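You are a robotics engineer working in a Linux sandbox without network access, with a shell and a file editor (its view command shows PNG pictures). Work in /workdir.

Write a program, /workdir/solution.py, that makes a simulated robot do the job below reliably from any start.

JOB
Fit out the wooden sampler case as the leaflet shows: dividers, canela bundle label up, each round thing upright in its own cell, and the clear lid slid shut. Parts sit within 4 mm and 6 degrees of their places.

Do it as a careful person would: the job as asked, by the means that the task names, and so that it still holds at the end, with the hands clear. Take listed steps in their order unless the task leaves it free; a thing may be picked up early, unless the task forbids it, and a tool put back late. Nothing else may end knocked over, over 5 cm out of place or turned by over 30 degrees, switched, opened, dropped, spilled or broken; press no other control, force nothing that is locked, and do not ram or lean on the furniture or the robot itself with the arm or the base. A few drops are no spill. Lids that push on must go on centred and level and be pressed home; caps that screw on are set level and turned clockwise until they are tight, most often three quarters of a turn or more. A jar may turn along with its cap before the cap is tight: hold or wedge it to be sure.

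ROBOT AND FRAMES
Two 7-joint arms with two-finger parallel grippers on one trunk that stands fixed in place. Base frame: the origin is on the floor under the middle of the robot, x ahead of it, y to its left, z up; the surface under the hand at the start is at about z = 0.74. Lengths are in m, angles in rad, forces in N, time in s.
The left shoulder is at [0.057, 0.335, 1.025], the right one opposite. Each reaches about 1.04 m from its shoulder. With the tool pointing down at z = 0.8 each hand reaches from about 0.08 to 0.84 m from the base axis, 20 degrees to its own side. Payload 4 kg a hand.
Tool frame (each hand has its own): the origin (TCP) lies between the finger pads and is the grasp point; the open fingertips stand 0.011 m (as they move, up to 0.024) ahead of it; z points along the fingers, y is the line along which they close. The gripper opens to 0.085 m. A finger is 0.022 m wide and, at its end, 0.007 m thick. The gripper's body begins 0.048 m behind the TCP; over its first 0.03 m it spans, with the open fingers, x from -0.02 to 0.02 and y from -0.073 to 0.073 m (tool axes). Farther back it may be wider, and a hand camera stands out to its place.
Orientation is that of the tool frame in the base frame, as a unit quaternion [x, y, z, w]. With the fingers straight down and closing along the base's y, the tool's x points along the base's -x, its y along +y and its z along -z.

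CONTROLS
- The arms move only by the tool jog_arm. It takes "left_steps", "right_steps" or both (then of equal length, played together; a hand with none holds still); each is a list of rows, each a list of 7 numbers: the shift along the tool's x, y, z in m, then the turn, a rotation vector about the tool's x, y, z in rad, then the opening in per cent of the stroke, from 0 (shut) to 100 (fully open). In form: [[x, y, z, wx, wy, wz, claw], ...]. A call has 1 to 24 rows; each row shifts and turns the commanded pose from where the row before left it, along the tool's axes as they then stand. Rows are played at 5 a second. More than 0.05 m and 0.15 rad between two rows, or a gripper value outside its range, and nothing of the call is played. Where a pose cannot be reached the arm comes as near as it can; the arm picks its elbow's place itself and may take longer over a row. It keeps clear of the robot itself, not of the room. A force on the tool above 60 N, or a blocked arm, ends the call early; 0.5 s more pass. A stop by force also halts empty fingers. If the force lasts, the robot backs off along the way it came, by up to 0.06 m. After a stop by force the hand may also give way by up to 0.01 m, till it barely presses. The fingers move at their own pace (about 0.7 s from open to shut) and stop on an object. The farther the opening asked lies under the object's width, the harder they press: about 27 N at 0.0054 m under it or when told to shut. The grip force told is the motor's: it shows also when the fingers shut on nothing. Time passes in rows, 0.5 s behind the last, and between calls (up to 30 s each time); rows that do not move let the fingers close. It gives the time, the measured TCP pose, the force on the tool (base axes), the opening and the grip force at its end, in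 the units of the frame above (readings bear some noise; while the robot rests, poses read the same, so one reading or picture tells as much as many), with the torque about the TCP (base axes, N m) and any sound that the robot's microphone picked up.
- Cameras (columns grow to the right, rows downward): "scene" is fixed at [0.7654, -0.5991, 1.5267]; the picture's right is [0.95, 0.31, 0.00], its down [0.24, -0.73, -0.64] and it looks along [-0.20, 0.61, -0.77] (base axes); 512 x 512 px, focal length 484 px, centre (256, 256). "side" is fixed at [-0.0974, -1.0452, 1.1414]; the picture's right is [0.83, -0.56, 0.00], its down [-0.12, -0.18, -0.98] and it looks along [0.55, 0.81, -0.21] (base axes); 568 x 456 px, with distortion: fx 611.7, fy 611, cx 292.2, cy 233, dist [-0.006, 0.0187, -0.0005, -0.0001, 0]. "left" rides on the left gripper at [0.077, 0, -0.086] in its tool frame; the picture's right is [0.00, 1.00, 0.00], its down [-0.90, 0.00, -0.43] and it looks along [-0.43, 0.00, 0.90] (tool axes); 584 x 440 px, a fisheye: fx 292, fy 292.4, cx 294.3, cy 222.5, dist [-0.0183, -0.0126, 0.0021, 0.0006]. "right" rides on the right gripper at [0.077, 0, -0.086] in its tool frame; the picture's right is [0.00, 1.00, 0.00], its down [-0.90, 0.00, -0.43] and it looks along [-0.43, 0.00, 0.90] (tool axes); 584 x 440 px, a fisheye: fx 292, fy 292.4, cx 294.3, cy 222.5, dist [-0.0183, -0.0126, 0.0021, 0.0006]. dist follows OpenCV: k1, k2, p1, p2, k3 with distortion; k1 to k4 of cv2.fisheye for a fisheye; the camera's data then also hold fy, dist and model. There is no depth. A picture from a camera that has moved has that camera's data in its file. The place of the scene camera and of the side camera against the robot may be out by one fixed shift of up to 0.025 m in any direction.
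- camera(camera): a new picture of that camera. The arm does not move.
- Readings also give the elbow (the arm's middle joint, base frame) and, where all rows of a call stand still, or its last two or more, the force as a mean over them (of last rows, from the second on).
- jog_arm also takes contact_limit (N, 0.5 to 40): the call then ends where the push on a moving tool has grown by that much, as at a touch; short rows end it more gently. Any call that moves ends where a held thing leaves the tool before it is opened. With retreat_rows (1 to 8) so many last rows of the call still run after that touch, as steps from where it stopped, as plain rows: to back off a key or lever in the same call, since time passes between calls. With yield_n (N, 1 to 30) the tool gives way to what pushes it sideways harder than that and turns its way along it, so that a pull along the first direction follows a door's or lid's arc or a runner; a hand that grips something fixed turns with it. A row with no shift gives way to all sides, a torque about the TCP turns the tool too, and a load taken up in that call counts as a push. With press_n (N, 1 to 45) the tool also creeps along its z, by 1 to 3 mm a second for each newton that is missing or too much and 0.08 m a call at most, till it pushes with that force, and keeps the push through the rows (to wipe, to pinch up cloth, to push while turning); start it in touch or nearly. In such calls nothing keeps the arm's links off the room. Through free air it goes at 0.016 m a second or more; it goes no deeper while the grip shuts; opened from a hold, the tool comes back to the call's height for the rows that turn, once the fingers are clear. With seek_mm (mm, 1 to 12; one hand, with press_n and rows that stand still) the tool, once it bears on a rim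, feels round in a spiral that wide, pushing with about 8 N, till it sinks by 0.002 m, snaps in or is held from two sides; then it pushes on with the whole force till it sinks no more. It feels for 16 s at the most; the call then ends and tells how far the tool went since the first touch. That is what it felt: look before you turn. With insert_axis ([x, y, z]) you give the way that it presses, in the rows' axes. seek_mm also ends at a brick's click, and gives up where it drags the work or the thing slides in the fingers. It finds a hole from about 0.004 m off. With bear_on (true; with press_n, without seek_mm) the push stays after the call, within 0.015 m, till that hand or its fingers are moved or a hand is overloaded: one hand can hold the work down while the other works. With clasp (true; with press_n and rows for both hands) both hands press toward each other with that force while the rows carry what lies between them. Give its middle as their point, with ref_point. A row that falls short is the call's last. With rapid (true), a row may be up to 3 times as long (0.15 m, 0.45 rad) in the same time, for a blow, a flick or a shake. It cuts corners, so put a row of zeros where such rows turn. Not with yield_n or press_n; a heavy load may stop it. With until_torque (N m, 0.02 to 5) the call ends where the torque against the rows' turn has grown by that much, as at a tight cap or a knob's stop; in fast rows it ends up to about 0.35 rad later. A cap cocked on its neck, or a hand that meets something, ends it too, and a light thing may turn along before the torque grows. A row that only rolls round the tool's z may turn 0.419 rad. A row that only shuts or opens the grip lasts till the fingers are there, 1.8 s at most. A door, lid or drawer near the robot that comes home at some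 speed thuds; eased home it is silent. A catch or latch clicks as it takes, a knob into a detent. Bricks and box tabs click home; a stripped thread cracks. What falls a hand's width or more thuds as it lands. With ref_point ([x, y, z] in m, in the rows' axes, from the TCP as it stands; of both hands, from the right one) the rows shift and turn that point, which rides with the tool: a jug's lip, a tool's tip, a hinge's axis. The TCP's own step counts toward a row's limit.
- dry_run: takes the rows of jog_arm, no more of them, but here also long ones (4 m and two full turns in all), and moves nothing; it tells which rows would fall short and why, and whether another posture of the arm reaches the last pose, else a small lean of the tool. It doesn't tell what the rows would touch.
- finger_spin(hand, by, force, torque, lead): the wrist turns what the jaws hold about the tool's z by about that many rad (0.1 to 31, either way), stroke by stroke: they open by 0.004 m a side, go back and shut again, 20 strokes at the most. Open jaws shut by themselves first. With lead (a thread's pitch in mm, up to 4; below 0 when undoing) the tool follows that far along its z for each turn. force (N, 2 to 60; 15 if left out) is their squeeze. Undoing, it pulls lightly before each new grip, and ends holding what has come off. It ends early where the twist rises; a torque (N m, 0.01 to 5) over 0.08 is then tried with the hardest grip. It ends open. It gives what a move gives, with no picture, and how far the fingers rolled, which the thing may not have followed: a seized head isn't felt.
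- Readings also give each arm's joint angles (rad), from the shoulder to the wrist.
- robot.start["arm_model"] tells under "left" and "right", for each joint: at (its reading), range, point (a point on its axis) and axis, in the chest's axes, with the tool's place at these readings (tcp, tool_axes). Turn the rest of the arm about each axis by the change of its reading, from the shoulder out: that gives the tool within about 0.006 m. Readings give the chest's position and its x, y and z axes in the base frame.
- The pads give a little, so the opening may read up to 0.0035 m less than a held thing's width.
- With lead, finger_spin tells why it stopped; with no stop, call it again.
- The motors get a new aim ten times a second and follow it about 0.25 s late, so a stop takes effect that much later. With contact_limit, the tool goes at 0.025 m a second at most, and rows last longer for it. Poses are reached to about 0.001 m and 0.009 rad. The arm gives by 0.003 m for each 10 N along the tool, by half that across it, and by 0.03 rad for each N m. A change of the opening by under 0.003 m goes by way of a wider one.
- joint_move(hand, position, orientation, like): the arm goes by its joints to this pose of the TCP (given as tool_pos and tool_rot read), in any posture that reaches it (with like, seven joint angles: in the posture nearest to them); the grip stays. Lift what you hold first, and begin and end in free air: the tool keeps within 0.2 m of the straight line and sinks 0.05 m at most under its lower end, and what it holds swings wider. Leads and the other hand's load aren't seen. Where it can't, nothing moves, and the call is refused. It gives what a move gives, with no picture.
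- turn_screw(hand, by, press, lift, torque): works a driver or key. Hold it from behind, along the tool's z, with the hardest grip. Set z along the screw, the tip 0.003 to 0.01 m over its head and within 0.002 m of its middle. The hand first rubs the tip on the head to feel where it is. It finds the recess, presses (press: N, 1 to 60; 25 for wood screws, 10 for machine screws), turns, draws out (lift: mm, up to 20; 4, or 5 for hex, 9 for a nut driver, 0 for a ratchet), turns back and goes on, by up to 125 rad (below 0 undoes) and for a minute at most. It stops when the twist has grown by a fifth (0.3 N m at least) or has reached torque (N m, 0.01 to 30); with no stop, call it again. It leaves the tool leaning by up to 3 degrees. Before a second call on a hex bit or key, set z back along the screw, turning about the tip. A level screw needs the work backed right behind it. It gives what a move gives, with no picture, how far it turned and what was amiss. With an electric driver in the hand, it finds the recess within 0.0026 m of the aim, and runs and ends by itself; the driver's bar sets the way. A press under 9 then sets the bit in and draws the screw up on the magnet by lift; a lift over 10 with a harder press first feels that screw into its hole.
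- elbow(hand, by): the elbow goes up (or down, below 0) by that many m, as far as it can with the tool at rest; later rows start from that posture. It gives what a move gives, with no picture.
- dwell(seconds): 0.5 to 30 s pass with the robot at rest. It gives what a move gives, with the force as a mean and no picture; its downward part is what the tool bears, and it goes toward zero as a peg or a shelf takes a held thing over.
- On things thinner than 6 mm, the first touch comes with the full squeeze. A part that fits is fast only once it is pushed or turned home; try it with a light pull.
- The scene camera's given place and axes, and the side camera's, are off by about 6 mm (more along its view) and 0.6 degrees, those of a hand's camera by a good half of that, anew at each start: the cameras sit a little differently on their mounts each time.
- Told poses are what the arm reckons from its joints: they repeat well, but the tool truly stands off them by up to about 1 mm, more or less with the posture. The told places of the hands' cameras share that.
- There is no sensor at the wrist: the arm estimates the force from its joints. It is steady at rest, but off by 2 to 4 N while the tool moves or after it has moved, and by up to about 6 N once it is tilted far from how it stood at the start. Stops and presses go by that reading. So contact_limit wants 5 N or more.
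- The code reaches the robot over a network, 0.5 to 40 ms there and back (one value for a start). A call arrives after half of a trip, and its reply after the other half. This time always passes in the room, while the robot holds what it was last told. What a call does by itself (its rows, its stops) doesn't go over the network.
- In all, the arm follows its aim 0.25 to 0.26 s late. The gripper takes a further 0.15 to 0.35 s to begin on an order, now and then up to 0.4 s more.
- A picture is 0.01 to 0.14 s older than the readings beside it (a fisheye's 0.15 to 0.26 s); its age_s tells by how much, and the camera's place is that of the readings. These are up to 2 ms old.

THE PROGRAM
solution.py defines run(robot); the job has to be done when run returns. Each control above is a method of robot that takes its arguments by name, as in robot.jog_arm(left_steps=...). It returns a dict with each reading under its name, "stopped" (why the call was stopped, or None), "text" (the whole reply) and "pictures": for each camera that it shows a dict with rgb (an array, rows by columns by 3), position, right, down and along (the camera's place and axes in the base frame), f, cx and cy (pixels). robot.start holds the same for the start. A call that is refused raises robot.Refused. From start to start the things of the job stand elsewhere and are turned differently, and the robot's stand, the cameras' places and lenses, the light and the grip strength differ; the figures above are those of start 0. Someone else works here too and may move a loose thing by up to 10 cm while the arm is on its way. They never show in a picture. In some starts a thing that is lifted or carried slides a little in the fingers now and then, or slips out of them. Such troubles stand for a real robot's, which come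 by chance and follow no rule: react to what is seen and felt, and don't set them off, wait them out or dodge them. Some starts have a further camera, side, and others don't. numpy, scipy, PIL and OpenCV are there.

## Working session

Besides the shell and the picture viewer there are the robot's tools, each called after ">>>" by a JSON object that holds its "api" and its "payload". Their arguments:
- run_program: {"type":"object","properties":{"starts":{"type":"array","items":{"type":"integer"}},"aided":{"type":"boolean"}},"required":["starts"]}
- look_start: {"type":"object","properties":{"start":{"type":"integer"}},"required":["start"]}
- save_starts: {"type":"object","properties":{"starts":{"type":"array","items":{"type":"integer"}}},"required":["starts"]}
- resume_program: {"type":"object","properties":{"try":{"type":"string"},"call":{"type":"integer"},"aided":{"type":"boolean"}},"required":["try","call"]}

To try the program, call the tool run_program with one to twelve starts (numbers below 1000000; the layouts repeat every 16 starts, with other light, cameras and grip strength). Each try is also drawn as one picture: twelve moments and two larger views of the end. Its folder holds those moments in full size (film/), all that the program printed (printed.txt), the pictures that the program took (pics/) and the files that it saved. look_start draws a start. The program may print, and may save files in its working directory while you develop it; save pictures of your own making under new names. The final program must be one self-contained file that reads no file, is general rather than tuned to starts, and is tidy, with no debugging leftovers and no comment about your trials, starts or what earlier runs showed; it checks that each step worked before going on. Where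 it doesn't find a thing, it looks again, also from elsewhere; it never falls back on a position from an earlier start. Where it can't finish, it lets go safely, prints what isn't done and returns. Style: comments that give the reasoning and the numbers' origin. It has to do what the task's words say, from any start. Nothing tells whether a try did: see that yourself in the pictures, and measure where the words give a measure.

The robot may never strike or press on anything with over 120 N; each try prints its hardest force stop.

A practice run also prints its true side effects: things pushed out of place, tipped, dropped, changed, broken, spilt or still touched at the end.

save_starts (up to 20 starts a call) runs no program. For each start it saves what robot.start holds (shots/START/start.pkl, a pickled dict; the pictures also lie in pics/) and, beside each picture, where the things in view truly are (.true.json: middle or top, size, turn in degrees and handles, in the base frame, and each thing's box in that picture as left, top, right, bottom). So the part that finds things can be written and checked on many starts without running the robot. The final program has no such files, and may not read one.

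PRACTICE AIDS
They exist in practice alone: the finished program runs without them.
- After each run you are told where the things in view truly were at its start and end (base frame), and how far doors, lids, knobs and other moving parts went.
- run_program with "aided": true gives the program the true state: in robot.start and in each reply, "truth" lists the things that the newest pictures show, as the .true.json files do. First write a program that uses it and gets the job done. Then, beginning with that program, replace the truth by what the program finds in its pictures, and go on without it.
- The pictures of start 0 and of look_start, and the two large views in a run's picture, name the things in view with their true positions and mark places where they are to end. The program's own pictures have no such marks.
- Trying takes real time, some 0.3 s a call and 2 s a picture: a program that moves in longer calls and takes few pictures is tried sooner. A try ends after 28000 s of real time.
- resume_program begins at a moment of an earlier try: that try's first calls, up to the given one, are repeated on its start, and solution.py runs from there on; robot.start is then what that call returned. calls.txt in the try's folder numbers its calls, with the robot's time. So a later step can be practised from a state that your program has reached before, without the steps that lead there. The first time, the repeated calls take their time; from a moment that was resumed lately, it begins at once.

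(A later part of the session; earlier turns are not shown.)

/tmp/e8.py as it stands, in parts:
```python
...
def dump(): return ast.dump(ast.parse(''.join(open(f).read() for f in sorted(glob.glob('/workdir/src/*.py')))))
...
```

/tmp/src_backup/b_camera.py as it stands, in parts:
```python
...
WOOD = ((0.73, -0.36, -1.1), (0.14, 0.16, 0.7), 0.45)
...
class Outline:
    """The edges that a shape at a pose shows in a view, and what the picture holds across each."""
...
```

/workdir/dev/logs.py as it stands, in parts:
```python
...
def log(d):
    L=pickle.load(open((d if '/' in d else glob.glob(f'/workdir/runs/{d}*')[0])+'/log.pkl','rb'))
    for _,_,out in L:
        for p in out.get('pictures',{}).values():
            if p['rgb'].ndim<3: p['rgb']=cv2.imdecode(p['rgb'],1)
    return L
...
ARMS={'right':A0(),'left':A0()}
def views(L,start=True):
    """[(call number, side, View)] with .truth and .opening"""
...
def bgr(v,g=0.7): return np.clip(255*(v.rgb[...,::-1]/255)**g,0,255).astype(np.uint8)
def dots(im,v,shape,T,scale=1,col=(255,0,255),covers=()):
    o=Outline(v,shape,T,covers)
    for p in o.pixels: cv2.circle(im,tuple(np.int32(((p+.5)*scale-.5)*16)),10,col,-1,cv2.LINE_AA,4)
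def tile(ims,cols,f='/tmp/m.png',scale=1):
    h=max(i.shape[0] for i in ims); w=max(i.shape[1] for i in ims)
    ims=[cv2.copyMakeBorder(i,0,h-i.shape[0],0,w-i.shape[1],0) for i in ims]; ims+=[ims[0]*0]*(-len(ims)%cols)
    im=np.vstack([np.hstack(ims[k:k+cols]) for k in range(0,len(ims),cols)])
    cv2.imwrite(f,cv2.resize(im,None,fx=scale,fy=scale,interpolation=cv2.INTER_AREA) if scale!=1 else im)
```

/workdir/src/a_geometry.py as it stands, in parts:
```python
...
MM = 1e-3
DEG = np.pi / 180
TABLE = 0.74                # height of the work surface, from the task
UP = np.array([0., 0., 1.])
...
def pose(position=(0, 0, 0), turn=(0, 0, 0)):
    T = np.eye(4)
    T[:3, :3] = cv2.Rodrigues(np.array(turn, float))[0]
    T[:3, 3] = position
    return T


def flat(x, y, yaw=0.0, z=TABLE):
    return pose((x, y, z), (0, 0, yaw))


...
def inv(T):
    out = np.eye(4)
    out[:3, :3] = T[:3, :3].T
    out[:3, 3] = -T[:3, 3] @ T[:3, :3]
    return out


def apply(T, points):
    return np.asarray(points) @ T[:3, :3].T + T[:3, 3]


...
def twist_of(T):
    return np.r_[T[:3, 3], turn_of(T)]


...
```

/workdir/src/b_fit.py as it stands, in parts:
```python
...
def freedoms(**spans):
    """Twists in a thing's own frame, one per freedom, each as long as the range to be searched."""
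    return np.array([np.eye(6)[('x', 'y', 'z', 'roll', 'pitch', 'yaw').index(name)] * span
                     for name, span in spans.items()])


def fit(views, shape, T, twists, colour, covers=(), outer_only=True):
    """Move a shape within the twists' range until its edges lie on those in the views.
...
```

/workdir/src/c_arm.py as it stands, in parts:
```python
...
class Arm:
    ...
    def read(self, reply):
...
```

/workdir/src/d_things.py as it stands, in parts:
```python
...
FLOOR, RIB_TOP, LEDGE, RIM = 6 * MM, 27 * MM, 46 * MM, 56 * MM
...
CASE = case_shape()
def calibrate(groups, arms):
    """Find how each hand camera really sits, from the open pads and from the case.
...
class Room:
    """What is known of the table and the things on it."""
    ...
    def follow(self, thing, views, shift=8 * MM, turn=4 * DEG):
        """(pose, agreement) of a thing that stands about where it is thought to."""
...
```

```bash
cd /workdir/src; sed -n 200,429p d_things.py
```

```text
                     pot('mirra tin', 38, 33, (0.38, -1.05, 0.1), (0, 8.5), spread=(0.11, 0.25, 0.45), gloss=0.65),
                     pot('rosa tin', 38, 33, (0.85, 0.42, -0.25), (63.3, 8.5), spread=(0.13, 0.09, 0.45)),
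                     pot('champa tub', 36, 37, (-0.22, -0.17, 0.3), (-63.3, -48.5),
                         spread=(0.08, 0.08, 0.35), gloss=0.1),
                     pot('clay burner', 40, 30, (0.8, -0.28, -0.55), (0, -48.5),
                         spread=(0.09, 0.09, 0.6), gloss=0.1, hollow=True),
                     pot('pino tub', 36, 37, (0.68, 0.75, -0.4), (63.3, -48.5), gloss=0.15)]
        # The clear plate barely shows, so the lid is followed by its handle, which is its origin.
        handle = box(-35, 35, -7.5, 7.5, 2.5, 18.5)
        self.lid = Thing('lid', Shape([handle, box(-96, 96, -7.5, 150.5, 0, 2.5)]),
                         ((0.52, -0.14, -0.3), (0.13, 0.13, 0.55), 0), handle, Shape([handle], bevel=2, step=2),
                         place=(0, -75.5, 46, 0), period=2 * np.pi, hold=Hold(15, 14), body=handle)
        self.holder.pose = flat(0, 0)       # out of the way, until it is found and takes the dividers along
        for k, part in enumerate(self.dividers):
            part.pose = self.holder.pose @ pose((0, (54 - 36 * k) * MM, 8 * MM))
        self.parts = [self.bundle, *self.dividers, *self.pots, self.lid]
        self.things = [self.walls, self.leaflet, self.case, self.holder, *self.parts]

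    def solids(self, *skip):
        return [(t.shape, t.pose) for t in self.things if t.pose is not None and not t.lost and t not in skip]

    @contextlib.contextmanager
    def without(self, things):
        """For planning ahead: these things don't count as solids meanwhile."""
        lost = [thing.lost for thing in things]
        for thing in things:
            thing.lost = True
        try:
            yield
        finally:
            for thing, was in zip(things, lost):
                thing.lost = was

    def clearance(self, points, *skip, up_to=30 * MM):
        """The least distance from the points to any known thing."""
        least = up_to
        for shape, T in self.solids(*skip):
            local = apply(inv(T), points)
            near = local[np.linalg.norm(local - shape.middle, axis=1) < shape.radius + least]
            if len(near):
                least = min(least, shape.distance(near).min())
        return least

    def map_table(self, views):
        """The green mat covers the table, and the room's walls rise at its left and far edges."""
        mat = Overhead(views, MAT, 0, REACHABLE)
        green = mat.match > 0.35
        rows, columns = (np.flatnonzero(count > 0.3 * count.max()) for count in (green.sum(1), green.sum(0)))
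        self.area = np.r_[mat.xs[rows[[0, -1]]], mat.ys[columns[[0, -1]]]]
        far, left = self.area[[1, 3]] / MM
        self.walls.shape = Shape([box(0, 1500, left, 1200, 0, 900), box(far, 1500, -1200, 1200, 0, 900)], step=500)
        self.walls.pose = flat(0, 0)

    def find_leaflet(self, views):
        """White paper may be overexposed, so it is known by the mat that it hides behind its bottom edge."""
        plane = Overhead(views, MAT, 0, self.area, [(self.case.shape, self.case.pose)])
        plane.match = plane.seen - plane.match
        # It faces the robot, to be read.
        return plane.sweep(self.leaflet.face, np.arange(-111, -68, 1.5) * DEG, back=20 * MM)[1]

    def refit(self, thing, views, T, twists):
        """(pose, agreement) of a thing near T, whose edges other things may hide."""
        look, colour, skip = thing.look, END_GRAIN if thing is self.lid else thing.colour, ()
        if thing is self.holder:
            # Its dark sides are hard to make out, so it is fitted as one with the dividers in it.
            skip, colour = [part for part in self.inside(thing) if part in self.dividers and not part.lost], None
            boards = [apply(inv(thing.pose) @ part.pose, part.shape.skin) / MM for part in skip]
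            look = Shape([box(-40, 40, -70, 70, 0, 17), *(box(*np.c_[b.min(0), b.max(0)].ravel()) for b in boards)])
        covers = self.solids(thing, self.walls, self.lid, *skip)
        T, agree = fit(views, look, T, twists, colour, covers, thing in self.parts)
        if thing is self.bundle:
            # Its long sides fit as well when it has been moved along them; the mat then shows at one end.
            spine = apply(T, np.linspace((-78, 0, 32), (78, 0, 32), 40) * MM)
            agree *= share(views, MAT, spine, covers) < 0.02
        return T, agree

    def find(self, thing, views, sure=False):
        """Search the table for a thing that stands on it. Returns its pose or None.

        Close views can be `sure`: they show a fallen pot's outline to differ from a standing one's.
        """
        carried = self.inside(thing)
        # What is in the case hides its wood, so it is then known by the mat that it hides.
        filled = thing is self.case and len(carried) > 0
        # A lid in the hand is clear, and hides nothing.
        known = self.solids(thing, self.walls, *carried, *(arm.load for arm in self.arms if arm.load is self.lid))
        plane = Overhead(views, MAT if filled else thing.colour, thing.face.skin[:, 2].max(),
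                         self.area + (-0.05, 0, -0.02, 0), known)
        plane.match = plane.seen - plane.match if filled else plane.match
        score, T = plane.sweep(thing.face, np.arange(0, 180, 6) * DEG if thing.period else [0])
        if score < 0.25:
            return None
        if thing is self.holder:
            # The dividers hide its ends, which puts the search up to half a slot off; they also tell the ends apart.
            T, agree = max((self.refit(thing, views, T @ turn @ pose((0, y * MM, 0)), thing.slack(10 * MM, 7 * DEG))
                            for turn in thing.turns() for y in (0, -15, 15)), key=lambda found: found[1])
            return T if agree > 0.55 else None
        starts, slack = [T], thing.slack(15 * MM, 7 * DEG)
        if thing is self.case:
            # It is nearly square, and deep shade inside it can put the search a quarter turn off.
            starts += [plane.sweep(thing.face, yaw_of(T) + np.radians([84, 90, 96]))[1], *[thing.pose] * filled]
        if thing.pose is not None:
            starts = [nearest(T, thing.pose, thing.period and np.pi) for T in starts]
        if thing is self.case:
            covers = self.solids(thing, self.walls, self.lid, *carried)
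            T, agree = max((fit(views, CASE, T, slack, WOOD, covers) for T in starts), key=lambda found: found[1])
        else:
            T, agree = self.refit(thing, views, starts[0], slack)
        return T if agree > (0.65 if sure else 0.55 if filled else 0.3 if score < 0.5 else 0) else None

    def trace(self, part, views, reach, sure):
        """The pose of a fallen part within reach of where it was last, or None if it isn't seen."""
        # All but the pots are pale brown, as are the floor and the bare table, so only pots are
        # looked for beside the mat; they are also the ones that roll.
        area = self.area + ((0, 0, 0, 0) if part.period else (-0.04, 0.04, -0.2, 0.04))
        area = np.clip(part.centre[[0, 0, 1, 1]] + reach * np.array([-1, 1, -1, 1]),
                       area[[0, 0, 2, 2]], area[[1, 1, 3, 3]])
        alike = [(t.body, t.pose) for t in self.parts if part.period and t.period and t is not part and not t.lost]
        firm = [(t.shape, t.pose) for t in (self.case, self.holder)]
        covers = self.solids(part, self.walls, self.lid)
        score, T = Trace(views, part.body, part.colour, area, self.area, covers, alike, firm).anywhere()
        note('trace', part, part.pose if T is None else T, score)
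        # Where there is none, the best match in close views scores up to 0.45 for a brown thing. A pot's
        # colour is its own, but little of it shows when it stands on its head in a cell.
        least = (0.5 if part.period else 0.22) * (1 if sure else 0.6) * 0.85 ** min(part.searches - 1, 2)
        return T if score > least else None

    def right_way_up(self, part, views, T):
        """Of the poses in which the part fills the same space as at T, the one that its sign bears out."""
        def merit(U):
            # Where the sign can't be seen, upright is the likeliest; a short divider fits its place no other way.
            prior = 1 if part in self.dividers[2:] and self.in_place(part, 8 * MM, U) else 0.01 * U[2, 2]
            # The bundle is 5 mm higher than wide, which its outline seldom gets wrong.
            prior += 0.05 * abs(U[:3, 2] @ T[:3, 2]) * (part is self.bundle)
            return prior + (part.sign.evidence(views, U, part.colour, self.solids(part, self.walls, self.lid))
                            if part.sign else 0)

        middle = pose(part.body.middle)
        rolls = np.arange(0, 360, 90 if part in (self.bundle, self.lid) else 180) * DEG
        return max((T @ middle @ pose(turn=(roll, 0, 0)) @ inv(middle) for roll in rolls), key=merit)

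    def rested(self, part, T):
        """T, set level if it is within 9 degrees and 4 mm of lying flat on the mat or in the case."""
        axes = np.r_[T[:3, :3].T, -T[:3, :3].T]
        upward = axes[axes[:, 2].argmax()] if part.period or abs(T[2, 2]) > 0.7 else unit(UP - T[2, 2] * T[:3, 2])
        middle = pose(apply(T, part.body.middle))
        level = middle @ pose(turn=np.cross(upward, UP)) @ inv(middle) @ T
        foot = apply(level, part.shape.skin)[:, 2].min() - TABLE
        x, y = np.abs(apply(inv(self.case.pose), middle[:3, 3])[:2])
        ground = 0 if x > 102 * MM or y > 84 * MM else FLOOR
        return lifted(level, ground - foot) if upward[2] > np.cos(9 * DEG) and abs(foot - ground) < 4 * MM else T

    def misplacement(self, part, T=None):
        """The part's place as seen from where it is (or from T): a twist in its own frame."""
        T = part.pose if T is None else T
        return twist_of(inv(T) @ nearest(self.case.pose @ part.place, T, part.period))

    def in_place(self, part, shift=3 * MM, T=None):
        """The task allows 4 mm and 6 degrees; the rest is left for the error of the pictures."""
        off = self.misplacement(part, T)
        return np.linalg.norm(off[:3]) < shift and np.linalg.norm(off[3:]) < 4 * DEG

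    def follow(self, thing, views, shift=8 * MM, turn=4 * DEG):
        """(pose, agreement) of a thing that stands about where it is thought to."""
        slack, T = thing.slack(shift, turn), thing.pose
        if thing in self.dividers and self.in_place(thing, 8 * MM) or thing is self.lid and self.in_grooves():
            # It has next to no play lengthwise there, and its ends hardly show against the wood.
            slack, T = slack[1:], T @ pose((self.misplacement(thing)[0], 0, 0))
        T, agree = self.refit(thing, views, T, slack)
        if thing is self.case:
            # The arm's height is out by up to 1 mm, which from close by makes the case seem 2 px too wide.
            T, agree = self.refit(thing, views, T, freedoms(x=2 * MM, y=2 * MM, z=1.5 * MM, yaw=0.5 * DEG))
            T[2, 3] = TABLE
        return T, agree

    def convincing(self, thing):
        """The least agreement at which a thing is believed to stand there."""
        # A part's edges are faint against the case's wood, and so are the case's under the lid.
        if thing in self.inside(self.case) or thing is self.case and self.lid.pose is not None and self.in_grooves():
            return 0.45
        # The holder, when it stands one slot off, still agrees to 0.6.
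        return 0.72 if thing is self.holder else 0.6

    def in_grooves(self):
        """Whether the lid lies on the ledge with its nose under the lips."""
        x, y, z, *turn = self.misplacement(self.lid)
        return (abs(x) < 6 * MM and y < LID_TRAVEL - 8 * MM and -7.5 * MM < z < 12 * MM
                and np.linalg.norm(turn) < 10 * DEG)

    def inside(self, thing):
        """The parts that stand in the case or in the holder."""
        if thing.pose is None or thing not in (self.case, self.holder):
            return []
        bounds = thing.shape.skin.max(0)[:2]
        return [p for p in self.parts if p.pose is not None and all(p is not arm.load for arm in self.arms)
                and np.all(np.abs(apply(inv(thing.pose), p.pose[:3, 3])[:2]) < bounds)]

    def put(self, thing, T):
        """Note a thing's pose; what stands in it goes along."""
        for part in self.inside(thing):
            part.pose = T @ inv(thing.pose) @ part.pose
        thing.pose = T

    def plate_contrast(self, views, T):
        """How much greyer the mat is just inside than just outside the rim of a lid plate at T."""
        along = np.linspace(0.1, 0.9, 30)[:, None]
        corners = np.array([(-96, -7.5, 2), (-96, 150.5, 2), (96, 150.5, 2), (96, -7.5, 2)]) * MM
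        steps = []
        for view, (a, b) in itertools.product(views, zip(corners, corners[1:])):
            inward = unit(np.cross(b - a, UP))
            pixels = view.project(apply(T, np.array([a + along * (b - a) + k * MM * inward for k in (3, 5, -3, -5)])))
            tint = sample(view.tint, pixels) @ np.float32([0.7, 0.5, 0.3])
            clear = sample(view.free(self.solids(self.lid, self.walls)), pixels).min(0) > 0.9
            steps += list((tint[:2].mean(0) - tint[2:].mean(0))[clear])
        return np.mean(np.clip(steps, -0.1, 0.1)) if len(steps) > 20 else 0.0

    def face_lid(self, views, T):
        """The handle looks the same from both sides; the plate decides, which can't lie in the table or the case."""
        def merit(T):
            skin = apply(T, self.lid.shape.skin)
            sunk = max(TABLE - skin[:, 2].min(), -CASE.distance(apply(inv(self.case.pose), skin)).min())
            return self.plate_contrast(views, T) - 0.5 * max(0, sunk - 8 * MM)

        return max((T @ pose(turn=a * UP) for a in (0, np.pi)), key=merit)


def nearest(T, other, period):
    """T, turned about its own axis by whole periods (freely if 0) to come closest to the other."""
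    turn = yaw_of(inv(T) @ other)
    return T @ pose(turn=(turn - wrap(turn, period) if period else turn) * UP)
```

```bash
cd /workdir/src; cat b_fit.py; cat ../dev/logs.py; cat /tmp/mm.py
```

```text
# ---------------------------------------------------------------- fitting shapes to pictures

def freedoms(**spans):
    """Twists in a thing's own frame, one per freedom, each as long as the range to be searched."""
    return np.array([np.eye(6)[('x', 'y', 'z', 'roll', 'pitch', 'yaw').index(name)] * span
                     for name, span in spans.items()])


def fit(views, shape, T, twists, colour, covers=(), outer_only=True):
    """Move a shape within the twists' range until its edges lie on those in the views.

    Returns the pose and the share of its visible edges that the pictures bear out.
    """
    def outlines(reach):
        found = [Outline(v, shape, T, [v.hand, *covers], r, colour) for v, r in zip(views, reach)]
        return [o for o in found if o.count]

    # First by vote over a shrinking grid, which neighbouring edges cannot mislead ...
    scales = np.array([v.focal[0] / np.linalg.norm(apply(T, shape.middle) - v.eye) for v in views])
    extent = np.linalg.norm(twists[:, :3].sum(0)) + shape.radius * np.linalg.norm(twists[:, 3:].sum(0))
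    grid = np.array(list(itertools.product(np.linspace(-1, 1, 9 if len(twists) < 4 else 7), repeat=len(twists))))
    size = 1.0
    while size * extent * scales.max() > 3:
        votes = -0.05 * np.sum(grid ** 2, 1)
        seen = outlines(np.ceil(np.minimum(size * extent * scales, 70)) + 2)
        for o in seen:
            use = np.flatnonzero(o.outer | (not outer_only))
            use = use[::1 + len(use) * len(seen) // 400]
            if len(use):
                shifts = o.rates(T, twists * size)[use]
                blur = max(0.7, np.median(np.linalg.norm(shifts, axis=1)) / 7) / o.PITCH
                response = cv2.GaussianBlur(o.response[use] ** 2, (0, 1), blur) * np.sqrt(blur)
                index = np.clip((grid @ shifts.T - o.offsets[0]) / o.PITCH + 0.5, 0, len(o.offsets) - 1)
                votes += response[np.arange(len(use)), index.astype(int)].sum(1)
        T = T @ nudge(grid[votes.argmax()] @ twists * size)
        size /= 3
    # ... then by least squares, heeding stray edges less and less.
    agree = np.zeros(1)
    for within in (2.5, 1.5, 1.0):
        seen = outlines([5] * len(views))
        if not seen:
            break
        rates = np.concatenate([o.rates(T, twists) for o in seen])
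        offsets, weights = np.concatenate([o.found(within) for o in seen], 1)
        use = np.concatenate([o.outer | (not outer_only) for o in seen])
        if use.sum() < 6:
            break
        step = np.zeros(len(twists))
        for _ in range(4):
            w = use * weights / (1 + ((rates @ step - offsets) / (within / 2)) ** 2)
            step = np.linalg.solve(rates.T @ (rates * w[:, None]) + np.eye(len(twists)), rates.T @ (w * offsets))
        T = T @ nudge(step @ twists)
        agree = (weights * (np.abs(rates @ step - offsets) < 1.2))[use]
    return T, agree.mean()


class Overhead:
    """What the views show of a level plane, as a map over an area (x0, x1, y0, y1)."""

    CELL = 3 * MM

    def __init__(self, views, colour, height, area, known=()):
        self.xs, self.ys = np.arange(area[0], area[1], self.CELL), np.arange(area[2], area[3], self.CELL)
        plane = np.stack(np.broadcast_arrays(self.xs[:, None], self.ys[None], TABLE + height), -1)
        total = weight = np.zeros(plane.shape[:2])
        for view in views:
            pixels = view.project(plane)
            # Steep views count far more: they show tops, not sides.
            w = sample(view.free(known), pixels) * np.clip(unit(view.eye - plane)[..., 2], 0, 1) ** 4
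            total, weight = total + w * sample(view.likeness(colour), pixels), weight + w
        self.seen = np.float32(weight > 0.03)
        self.match = np.float32(total / np.maximum(weight, 0.03)) * self.seen

    def sweep(self, face, yaws, back=np.inf):
        """Best (score, pose) for a patch of the face's outline that matches inside and not around.

        What lies farther back than `back` (along the face's y) is left out of account.
        """
        half = int((face.radius + np.linalg.norm(face.middle[:2]) + 18 * MM) / self.CELL)
        steps = np.arange(-half, half + 1) * self.CELL
        square = np.stack(np.broadcast_arrays(steps[:, None], steps[None], face.middle[2]), -1)
        best = -1, None
        for yaw in yaws:
            turned = square @ pose(turn=yaw * UP)[:3, :3]
            A, b = face.planes[0]
            distance = (turned @ A[:-2].T - b[:-2]).max(-1)
            ring = (np.abs(distance - 10 * MM) < 6 * MM) & (turned[..., 1] < back)
            inside, around = (np.float32(mask / mask.sum()) for mask in (distance < 0, ring))
            sums = [cv2.filter2D(image, -1, kernel, borderType=cv2.BORDER_CONSTANT) for image, kernel in
                    ((self.match, inside), (self.seen, inside), (self.match, around), (self.seen, around))]
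            score = sums[0] / np.maximum(sums[1], 0.7) - sums[2] / np.maximum(sums[3], 0.3)
            i, j = np.unravel_index(score.argmax(), score.shape)
            if score[i, j] > best[0]:
                best = score[i, j], flat(self.xs[i], self.ys[j], yaw)
        return best


def outside(points, area):
    """How far each point lies outside an area (x0, x1, y0, y1); below 0 within it."""
    return np.maximum(area[[0, 2]] - points[..., :2], points[..., :2] - area[[1, 3]]).max(-1)


class Trace:
    """Finds a convex thing that may lie any way, by breeding poses that the views bear out."""

    # Per round: the size of a change (mm), how many poses go on, and how many changes each one tries.
    ROUNDS = ((8, 200, 12), (6, 200, 12), (5, 150, 16), (4, 120, 16), (3, 100, 20), (2.5, 80, 20),
              (2, 60, 25), (1.5, 40, 30), (1, 24, 30), (0.7, 12, 40), (0.5, 6, 60))

    def __init__(self, views, shape, colour, area, mat, covers, masked, firm):
        """Of the `covers` that may hide it, the `masked` ones look like it, and the `firm` ones can't be entered."""
        self.views, self.shape, self.area, self.firm = views, shape, area, firm
        self.random = np.random.default_rng(0)
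        self.points, normals = shape.facets()
        self.normals = normals * (normals[:, 2:] > -0.9)       # the underside may have any colour
        half = np.ptp(shape.skin, axis=0) / 2
        # A turn by these angles moves the thing's far corners as much as a unit shift does.
        self.scales = np.r_[1, 1, 1, 1.5 / np.sqrt(half @ half - half ** 2)]
        self.clues, self.depths = [], []
        for view in views:
            # Mat and wood speak against a pose far more than a label or a glint does.
            own, ground = view.owned(colour), np.maximum(view.likeness(MAT), view.likeness(WOOD))
            # Edges count less where the colour is far, and where a firm solid or the mat's rim accounts for them.
            near, rays = 0.3 + 0.7 * cv2.dilate(cv2.blur(own, (3, 3)), np.ones((7, 7))), view.rays(view.pixels)
            for pixel in (p for solid in firm for p in Outline(view, *solid).pixels):
                cv2.circle(near, np.int32(pixel + 0.5).tolist(), 3, 0.3, -1)
            near[np.abs(outside(view.on_plane(rays, TABLE), mat)) < 12 * MM] = 0
            usable = view.free(masked) * np.any([outside(view.on_plane(rays, TABLE + z), area) < 0
                                                 for z in (0, 0.07)], 0)
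            self.clues.append(np.dstack([own - (1 - own) * (0.12 + 0.4 * ground), near[..., None] * view.grain[..., 1:],
                                         np.ones_like(own)]) * usable[..., None])
            self.depths.append(view.depth(rays, covers))

    def support(self, poses, clues):
        """For each pose, how well its face shows the colour and its edges lie along those seen; and
        how much of it is in view, which is the most that this could come to."""
        edges, first, second = self.shape.edges
        crease, along = np.sum(first * second, 1) < 0.7, unit(np.cross(first, second))
        total = np.zeros((2, len(poses)))
        for view, clue, depth in zip(self.views, clues, self.depths):
            eye = (view.eye - poses[:, None, :3, 3]) @ poses[:, :3, :3]
            # On average a convex thing shows a quarter of its surface.
            shown = np.maximum(np.sum(unit(eye - self.points) * self.normals, 2), 0) * 0.3 / (len(self.points) / 4)
            a, b = (np.sum((eye - edges) * side, 2) > 0 for side in (first, second))
            lined = (a != b) + 0.6 * (a & b & crease)
            for local, weight in ((self.points, shown), (edges, lined / np.maximum(lined.sum(1, keepdims=True), 1))):
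                i, k = np.nonzero(weight)
                points = np.einsum('nij,nj->ni', poses[i, :3, :3], local[k]) + poses[i, :3, 3]
                pixels = view.project(points)
                found = sample(clue, pixels)
                if local is edges:
                    x, y = unit(view.project(points + MM * np.einsum('nij,nj->ni', poses[i, :3, :3], along[k]))
                                - pixels).T
                    found[:, 0] = found[:, 1] * (x * x - y * y) + found[:, 2] * 2 * x * y
                clear = weight[i, k] * (np.linalg.norm(points - view.eye, axis=1) < sample(depth, pixels) + 4 * MM)
                total += [np.bincount(i, clear * found[:, channel], len(poses)) for channel in (0, 3)]
        return total / len(self.views)

    def score(self, poses, clues):
        borne, visible = self.support(poses, clues)
        # It can't lie in the table, in a firm solid or off the area; each mm beyond the first costs.
        faces = self.points @ poses[:, :3, :3].transpose(0, 2, 1) + poses[:, None, :3, 3]
        wrong = [TABLE - faces[..., 2], outside(faces.mean(1, keepdims=True), self.area)]
        wrong += [-shape.distance(apply(inv(T), faces[:, ::3])) for shape, T in self.firm]
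        # Nor can it hang in the air: it is down on the mat (or the lid's plate), or within 45 mm of a firm solid.
        aloft = [shape.distance(apply(inv(T), faces.mean(1))) - 45 * MM for shape, T in self.firm]
        wrong.append(np.min([faces[..., 2].min(1) - TABLE - 4 * MM, *aloft], 0)[:, None] / 4)
        # Chance alone bears out about 0.15 of what is in view.
        return borne - 0.15 * visible - 0.05 * np.maximum(np.concatenate(wrong, 1).max(1) / MM - 1, 0)

    def offspring(self, poses, size, count):
        """Random changes of each pose about the thing's middle; the first is no change."""
        shape = len(poses), count, 6
        twists = self.random.normal(size=shape) * self.random.random(shape) * self.scales * size
        twists[:, 0] = 0
        steps = stacked(Rotation.from_rotvec(twists[..., 3:].reshape(-1, 3)), self.shape.middle,
                        self.shape.middle + twists[..., :3].reshape(-1, 3))
        return poses[:, None] @ steps.reshape(*shape[:2], 4, 4)

    def breed(self, poses):
        for size, keep, count in self.ROUNDS:
            clues = [cv2.GaussianBlur(clue, (0, 0), 0.3 + size / 2) * np.float32([1, 1 + size / 5, 1 + size / 5, 1])
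                     for clue in self.clues]
            poses = self.offspring(poses[np.argsort(-self.score(poses, clues))[:keep]], size * MM, count)
            scores = self.score(poses.reshape(-1, 4, 4), clues).reshape(-1, count)
            poses = poses[np.arange(len(poses)), scores.argmax(1)]
        # A long thing's sides fit as well a little way along, so its ends get a say of their own.
        poses = poses[scores.max(1).argmax()] @ np.array([pose((x * MM, 0, 0)) for x in range(-20, 21)])
        best = poses[[self.score(poses, clues).argmax()]]
        borne, visible = self.support(best, clues)[:, 0]
        return borne / max(visible, 0.5), best[0]

    def anywhere(self):
        """(share borne out, pose) of the best match in the area, on the table or on what stands there."""
        seeds = [np.zeros((0, 3))]
        for view, clue in zip(self.views, self.clues):
            pixels = np.argwhere(cv2.blur(clue[..., 0], (3, 3)) > 0.3)[:, ::-1]
            if len(pixels):
                seeds.append(view.on_plane(view.rays(self.random.choice(pixels, 20000)),
                                           TABLE + self.random.uniform(0, 0.06, (20000, 1))))
        seeds = np.concatenate(seeds)
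        seeds = seeds[outside(seeds, self.area) < 0]
        if not len(seeds):
            return 0.0, None
        # A long thing can lie only as steeply as the rim of the case lets it lean.
        steepest = min(np.pi / 2, 0.075 / np.ptp(self.shape.skin[:, 0]))
        turns = Rotation.from_euler('ZYX', self.random.uniform(-1, 1, (8000, 3)) * (np.pi, steepest, np.pi))
        return self.breed(stacked(turns, self.shape.middle, self.random.choice(seeds, 8000)))
import sys,glob,pickle
sys.path.insert(0,'/workdir/dev')
import numpy as np, cv2
from fake import lib
from scipy.spatial.transform import Rotation as Rot
np.set_printoptions(precision=3,suppress=True,linewidth=170)
G=lib(); globals().update({k:v for k,v in G.items() if not k.startswith('__')})
def log(d):
    L=pickle.load(open((d if '/' in d else glob.glob(f'/workdir/runs/{d}*')[0])+'/log.pkl','rb'))
    for _,_,out in L:
        for p in out.get('pictures',{}).values():
            if p['rgb'].ndim<3: p['rgb']=cv2.imdecode(p['rgb'],1)
    return L
class A0:
    def __init__(s): s.mount=np.zeros(6)
ARMS={'right':A0(),'left':A0()}
def views(L,start=True):
    """[(call number, side, View)] with .truth and .opening"""
    out=[]; st=None
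    for a in ARMS.values(): a.mount=np.zeros(6)
    for i,(n,kw,r) in enumerate(L):
        if 'left_tool_pos' in r: st=r
        for h,p in r.get('pictures',{}).items():
            if h in('left','right') and (start or i):
                v=View(p,pose(st[h+'_tool_pos'],Rot.from_quat(st[h+'_tool_rot']).as_rotvec()),ARMS[h].mount,fingers(st[h+'_opening']+MM)); v.opening=st[h+'_opening']; v.truth=r.get('truth'); v.side=h; v.n=i
                out.append(v)
    return out
def truths(L):
    T={}
    for n,kw,r in L:
        k=0
        for t in r.get('truth') or []:
            T.setdefault(t['name'],[]).append(t)
    return T
def bgr(v,g=0.7): return np.clip(255*(v.rgb[...,::-1]/255)**g,0,255).astype(np.uint8)
def dots(im,v,shape,T,scale=1,col=(255,0,255),covers=()):
    o=Outline(v,shape,T,covers)
    for p in o.pixels: cv2.circle(im,tuple(np.int32(((p+.5)*scale-.5)*16)),10,col,-1,cv2.LINE_AA,4)
def tile(ims,cols,f='/tmp/m.png',scale=1):
    h=max(i.shape[0] for i in ims); w=max(i.shape[1] for i in ims)
    ims=[cv2.copyMakeBorder(i,0,h-i.shape[0],0,w-i.shape[1],0) for i in ims]; ims+=[ims[0]*0]*(-len(ims)%cols)
    im=np.vstack([np.hstack(ims[k:k+cols]) for k in range(0,len(ims),cols)])
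    cv2.imwrite(f,cv2.resize(im,None,fx=scale,fy=scale,interpolation=cv2.INTER_AREA) if scale!=1 else im)
import sys; sys.path.insert(0,'/workdir/dev')
from logs import *
ims=[]
for a in sys.argv[1:]:
    run,ns=a.split(':'); V={v.n:v for v in views(log(run),False)}
    for n in map(int,ns.split(',')):
        v=V[min(V,key=lambda k:abs(k-n))]; im=bgr(v)[:330,60:520].copy(); cv2.putText(im,run[9:]+' '+str(v.n),(4,20),0,.6,(0,255,255),2); ims.append(im)
tile(ims,min(3,len(ims)) if len(ims)!=4 else 2)
```

```bash
cd /workdir/dev; cat > t_jam.py <<'EOF'
from logs import *
L=log('037_start318'); V={v.n:v for v in views(L,False)}
room=Room(); room.arms=[]
C=flat(0.562,0.064,np.radians(-178.7))
room.case.pose=C; room.holder.pose=flat(0.58,0.274,np.radians(-111))
for p in room.parts: p.pose=C@p.place
ims=[]
for n in (289,294):
    v=V[n]
    t=[t for t in v.truth if 'lid' in t['name']][0]
    room.lid.pose=flat(*t['centre'][:2],np.radians(-178.7),z=TABLE+LEDGE)@pose((0,-71.5*MM,0))
    for args in ((8*MM,4*DEG),(32*MM,6*DEG)):
        T,a=room.follow(room.case,[v],*args)
        o=Outline(v,CASE,T,[v.hand])
        print(n,args,round(a,2),np.round(twist_of(inv(C)@T)*1e3,1),o.count)
        im=cv2.resize(bgr(v),None,fx=1.3,fy=1.3); dots(im,v,CASE,T,1.3); ims.append(im)
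tile(ims,2)
EOF
python3 t_jam.py
```

```text
289 (0.008, 0.06981317007977318) 0.46 [-5.6  7.2  0.   0.   0.  22.5] 347
289 (0.032, 0.10471975511965978) 0.48 [-6.8 17.2  0.   0.   0.   9. ] 327
294 (0.008, 0.06981317007977318) 0.65 [-5.2  0.1  0.   0.   0.  -2.1] 298
294 (0.032, 0.10471975511965978) 0.74 [ -7.7  39.5   0.    0.    0.  -20.2] 335
```

View /tmp/m.png

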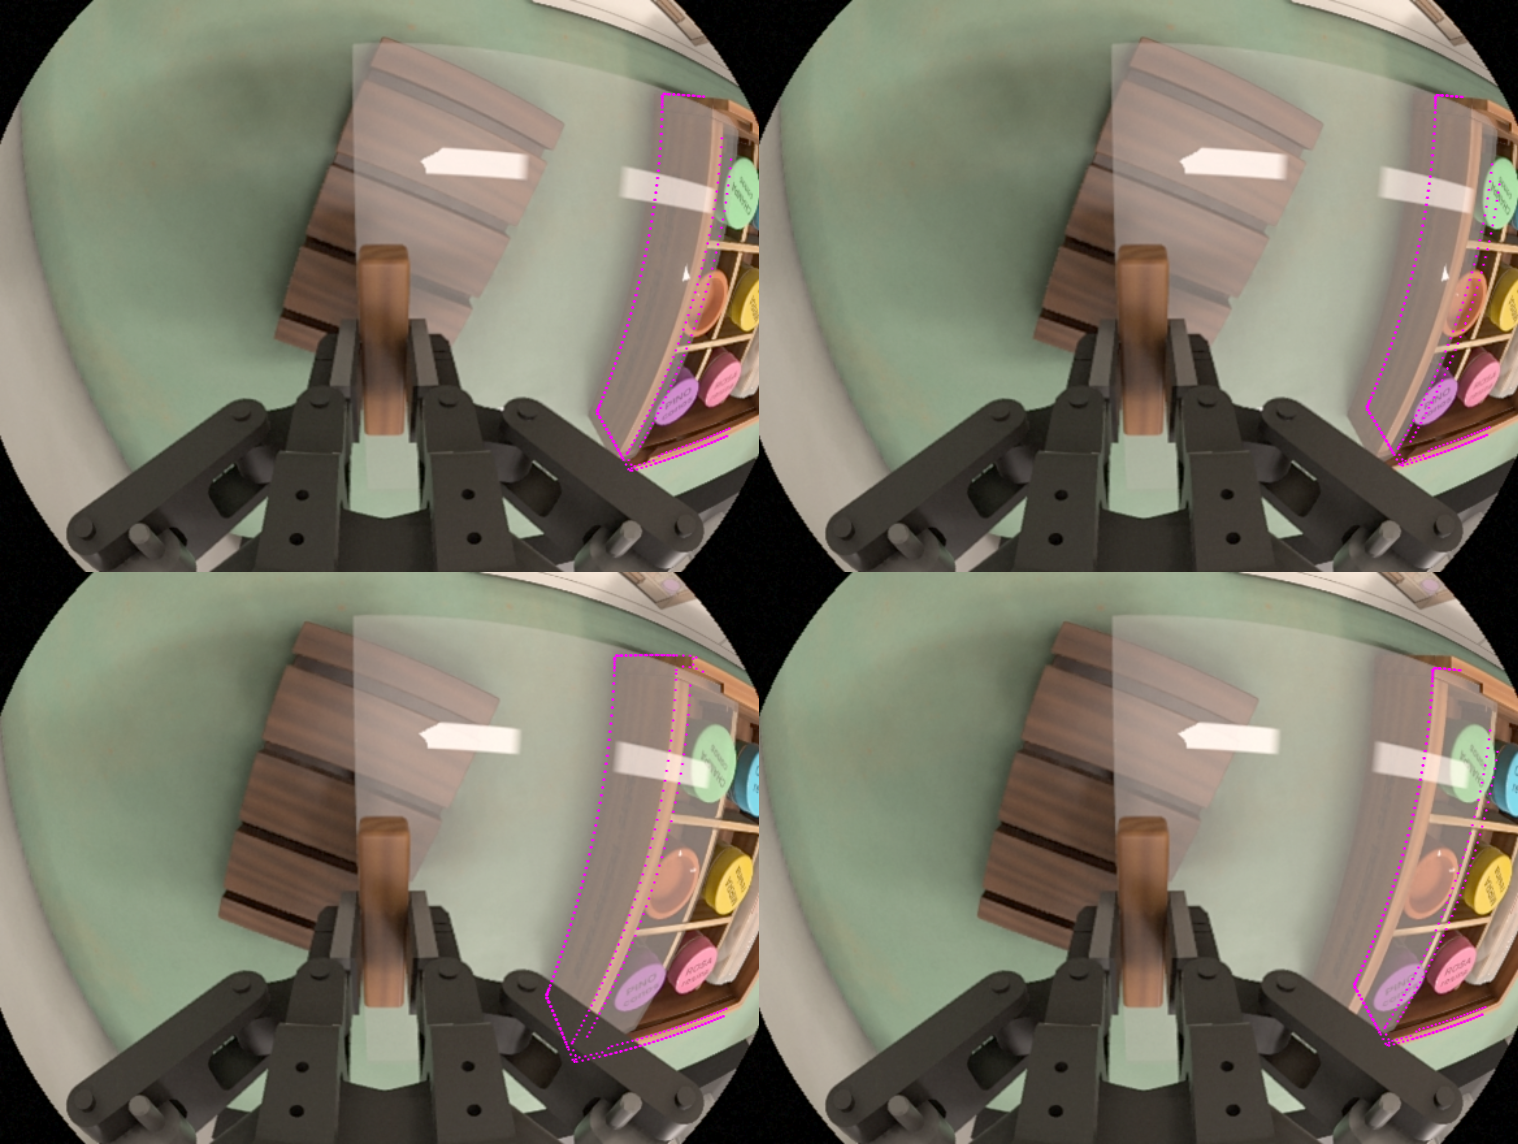

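```bash
cd /workdir/src; grep -n "def best_push" -A28 e_plan.py; grep -n "def best_touch" -A30 e_plan.py; cat ../dev/ed.py; cat ../dev/chaos.py
```

```text
98:def best_push(room):
99-    """(arm, tool in the case's frame) at which the open fingers' edges have pushed the bundle home."""
100-    options = []
101-    for arm, side, tilt in itertools.product(room.arms, (1, -1), TILTS):
102-        # A finger's edge is 11 mm from its middle; where the tips trail, it bears 23 mm above them.
103-        lead = 11 * MM + max(0, -23 * MM * np.tan(side * tilt))
104-        tips = (0, room.bundle.place[1, 3] - room.bundle.hold.width / 2 - lead, 12 * MM + 11 * MM * abs(np.sin(tilt)))
105-        T = hand_pose(tips, side * np.pi / 2, tilt) @ pose((0, 0, -fingertip(STROKE)))
106-        cost = max(burden(arm, room.case.pose @ pose((0, y * MM, 0)) @ T, STROKE, room.bundle) for y in (0, -22))
107-        options.append((cost + 6 * abs(tilt) + np.linalg.norm(arm.lack(room.case.pose @ T)[:3]), arm, T))
108-    cost, arm, T = min(options, key=lambda option: option[0])
109-    if cost == np.inf:
110-        raise Setback('no hand can push the bundle', lost=room.bundle)
111-    return arm, T
112-
113-
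114-# ---------------------------------------------------------------- moving the case
115-
116-COMFORT = 7.5               # a way that costs more than this is worth moving the case for
117-FOOTPRINT = Shape([box(-102, 102, -84, 84, 0, 56)], step=12)
118-
119-
120-def between(start, end, count=8):
121-    """Poses of the case on the way from start to end: first it is shifted, then turned on the spot."""
122-    turn = wrap(yaw_of(end) - yaw_of(start))
123-    shifted = [flat(*(start[:2, 3] + u * (end - start)[:2, 3]), yaw_of(start)) for u in np.linspace(0, 1, count)[1:]]
124-    return shifted + [flat(*end[:2, 3], yaw_of(start) + u * turn) for u in np.linspace(0, 1, 2 * count)[1:]]
125-
126-
86:def best_touch(room, part, point, shift):
87-    """(arm, tool pose) for the shut fingertips to bear on a point of a part and go on by a shift, or None."""
88-    options = []
89-    for arm, azimuth, tilt in itertools.product(room.arms, yaw_of(room.case.pose) + np.radians(range(0, 360, 15)),
90-                                                TILTS):
91-        T = hand_pose(point + 11 * MM * abs(np.sin(tilt)) * UP, azimuth, tilt) @ pose((0, 0, -fingertip(0)))
92-        cost = max(burden(arm, pose(s) @ T, 0, part) for s in (0 * shift, shift))
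93-        options.append((cost + 6 * abs(tilt) + np.linalg.norm(arm.lack(T) * (1, 1, 1, 0.1, 0.1, 0.1)), arm, T))
94-    cost, arm, T = min(options, key=lambda option: option[0])
95-    return (arm, T) if cost < np.inf else None
96-
97-
98-def best_push(room):
99-    """(arm, tool in the case's frame) at which the open fingers' edges have pushed the bundle home."""
100-    options = []
101-    for arm, side, tilt in itertools.product(room.arms, (1, -1), TILTS):
102-        # A finger's edge is 11 mm from its middle; where the tips trail, it bears 23 mm above them.
103-        lead = 11 * MM + max(0, -23 * MM * np.tan(side * tilt))
104-        tips = (0, room.bundle.place[1, 3] - room.bundle.hold.width / 2 - lead, 12 * MM + 11 * MM * abs(np.sin(tilt)))
105-        T = hand_pose(tips, side * np.pi / 2, tilt) @ pose((0, 0, -fingertip(STROKE)))
106-        cost = max(burden(arm, room.case.pose @ pose((0, y * MM, 0)) @ T, STROKE, room.bundle) for y in (0, -22))
107-        options.append((cost + 6 * abs(tilt) + np.linalg.norm(arm.lack(room.case.pose @ T)[:3]), arm, T))
108-    cost, arm, T = min(options, key=lambda option: option[0])
109-    if cost == np.inf:
110-        raise Setback('no hand can push the bundle', lost=room.bundle)
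111-    return arm, T
112-
113-
114-# ---------------------------------------------------------------- moving the case
115-
116-COMFORT = 7.5               # a way that costs more than this is worth moving the case for
def sub(p,old,new,n=1):
    p='/workdir/src/'+p; s=open(p).read(); assert s.count(old)>=1,(p,old); open(p,'w').write(s.replace(old,new) if n==0 else s.replace(old,new,n))
def between(p,a,b,new):
    p='/workdir/src/'+p; s=open(p).read(); i=s.index(a); j=s.index(b,i) if b else len(s); open(p,'w').write(s[:i]+new+s[j:])
# development only: lets parts fall over the case, to exercise the recovery
_carry=Job.carry; DROPPED=set(); P=0.6; RNG=[]
def carry(s,arm,spot):
    part=arm.load
    if not RNG: RNG.append(np.random.default_rng(int(abs(s.robot.start['left_tool_pos'][0])*1e5)+SEED))
    rng=RNG[0]
    if part.name not in DROPPED:
        DROPPED.add(part.name)
        if rng.random()<P:
            goal=s.over(arm,spot,75*MM); back=np.r_[unit((arm.aim-goal)[:2,3]),0]; d=max(0,rng.uniform(-.02,.12))
            mid=pose(back*d)@goal@pose(turn=rng.uniform(-3,3)*d*UP)
            if arm.strain(mid)==np.inf: mid=pose(back*d)@goal
            arm.travel(mid); arm.load=None
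            arm.run(glide(mid,pose(-back*d*.3)@mid,pace=.15),claw=arm.width+20*MM,rest=3)
            part.pose=arm.tool@arm.grasp; arm.grip(0)
            raise Setback(f'the {part.name} DROPPED {d*1e3:.0f}',lost=part)
    _carry(s,arm,spot)
Job.carry=carry
SEED=0
```

```bash
cd /workdir/runs; for d in 02[5-9]_* 03*_*; do if [ -f $d/notes.txt ]; then grep -A3 pushed $d/notes.txt | grep 'watch    case' | head -3 | awk -v d=$d '{printf "%s ", $4} END{print d}'; fi; done | sort | head -70
```

```text
0.554 0.587 0.671 035_start252
0.598 0.657 0.740 029_start138
0.600 0.648 0.715 026_start128
0.620 0.659 0.732 029_start141
0.622 0.618 0.715 026_start131
0.627 0.747 0.752 027_start137
0.641 0.687 0.699 034_start236
0.656 0.661 0.708 028_start139
0.656 0.699 0.765 030_start144
0.657 0.750 0.749 034_start239
0.665 0.707 0.718 029_start142
0.665 0.749 0.768 026_start129
0.688 0.670 0.687 028_start135
0.690 0.715 0.754 030_start145
0.691 0.763 0.730 028_start140
0.695 0.737 0.766 030_start147
0.695 0.761 0.771 033_start220
0.695 0.773 0.771 027_start130
0.708 0.759 0.787 035_start242
0.710 0.760 0.773 034_start220
0.715 0.830 0.838 035_start249
0.729 0.796 0.800 030_start146
0.730 0.782 0.803 028_start136
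0.735 0.827 0.811 027_start133
0.736 0.818 0.764 033_start223
0.743 0.787 0.803 026_start132
0.744 0.785 0.808 030_start134
0.751 0.742 0.751 035_start254
0.756 0.767 0.773 034_start223
0.761 0.766 0.754 029_start143
0.789 037_start318
025_start128
025_start129
025_start130
025_start131
025_start132
026_start130
027_start134
027_start135
027_start136
028_start134
028_start138
029_start134
029_start144
030_start148
035_start240
035_start245
```

```bash
cd /workdir/dev; cat > t_jam.py <<'EOF'
from logs import *
import re,os,pickle
# pictures just before and during the slide, with the true case pose and calibrated mounts
out=[]
for d in sorted(glob.glob('/workdir/runs/02[6-9]_*')+glob.glob('/workdir/runs/03[0-57]_*')):
    if not os.path.exists(d+'/notes.txt'): continue
    N=open(d+'/notes.txt').read()
    ns=[int(m) for m in re.findall(r'^\s*(\d+) pushed',N,re.M)]
    if not ns: continue
    L=log(d); VV=views(L,False); V={v.n:v for v in VV}
    if not all(V[n].truth for n in ns): continue
    # calibrate from the first close views
    room=Room(); room.arms=[]
    def cpose(v,k=0):
        t=[t for t in v.truth if 'case' in t['name']][0]; return flat(*t['centre'][:2],np.radians(t['yaw']))
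    close=VV[6:8]
    try:
        groups=[]
        for v in close:
            T,a=max((fit([v],CASE,cpose(v)@pose(turn=k*UP),freedoms(x=10*MM,y=10*MM,yaw=3*DEG),WOOD) for k in (0,np.pi)),key=lambda f:f[1]); groups.append([[v],T])
        calibrate(groups,[ARMS['right'],ARMS['left']])
    except Exception as e: print(d,e); continue
    before=max(k for k in V if k<ns[0])
    for j,n in enumerate([before]+ns[:3]):
        v=V[n]
        if not [t for t in v.truth if 'case' in t['name']]: continue
        C=cpose(v); lid=[t for t in v.truth if 'lid' in t['name']][0]
        if apply(inv(C),lid['centre'])[1]>0: C=C@pose(turn=np.pi*UP)
        out.append((d[-12:],j,L[n][2]['pictures'][v.side],v.tool,ARMS[v.side].mount.copy(),v.opening,C))
pickle.dump(out,open('/tmp/jam.pkl','wb')); print(len(out))
EOF
time python3 t_jam.py
```

```text
122
real	1m4.002s
user	1m15.629s
sys	0m3.007s
```

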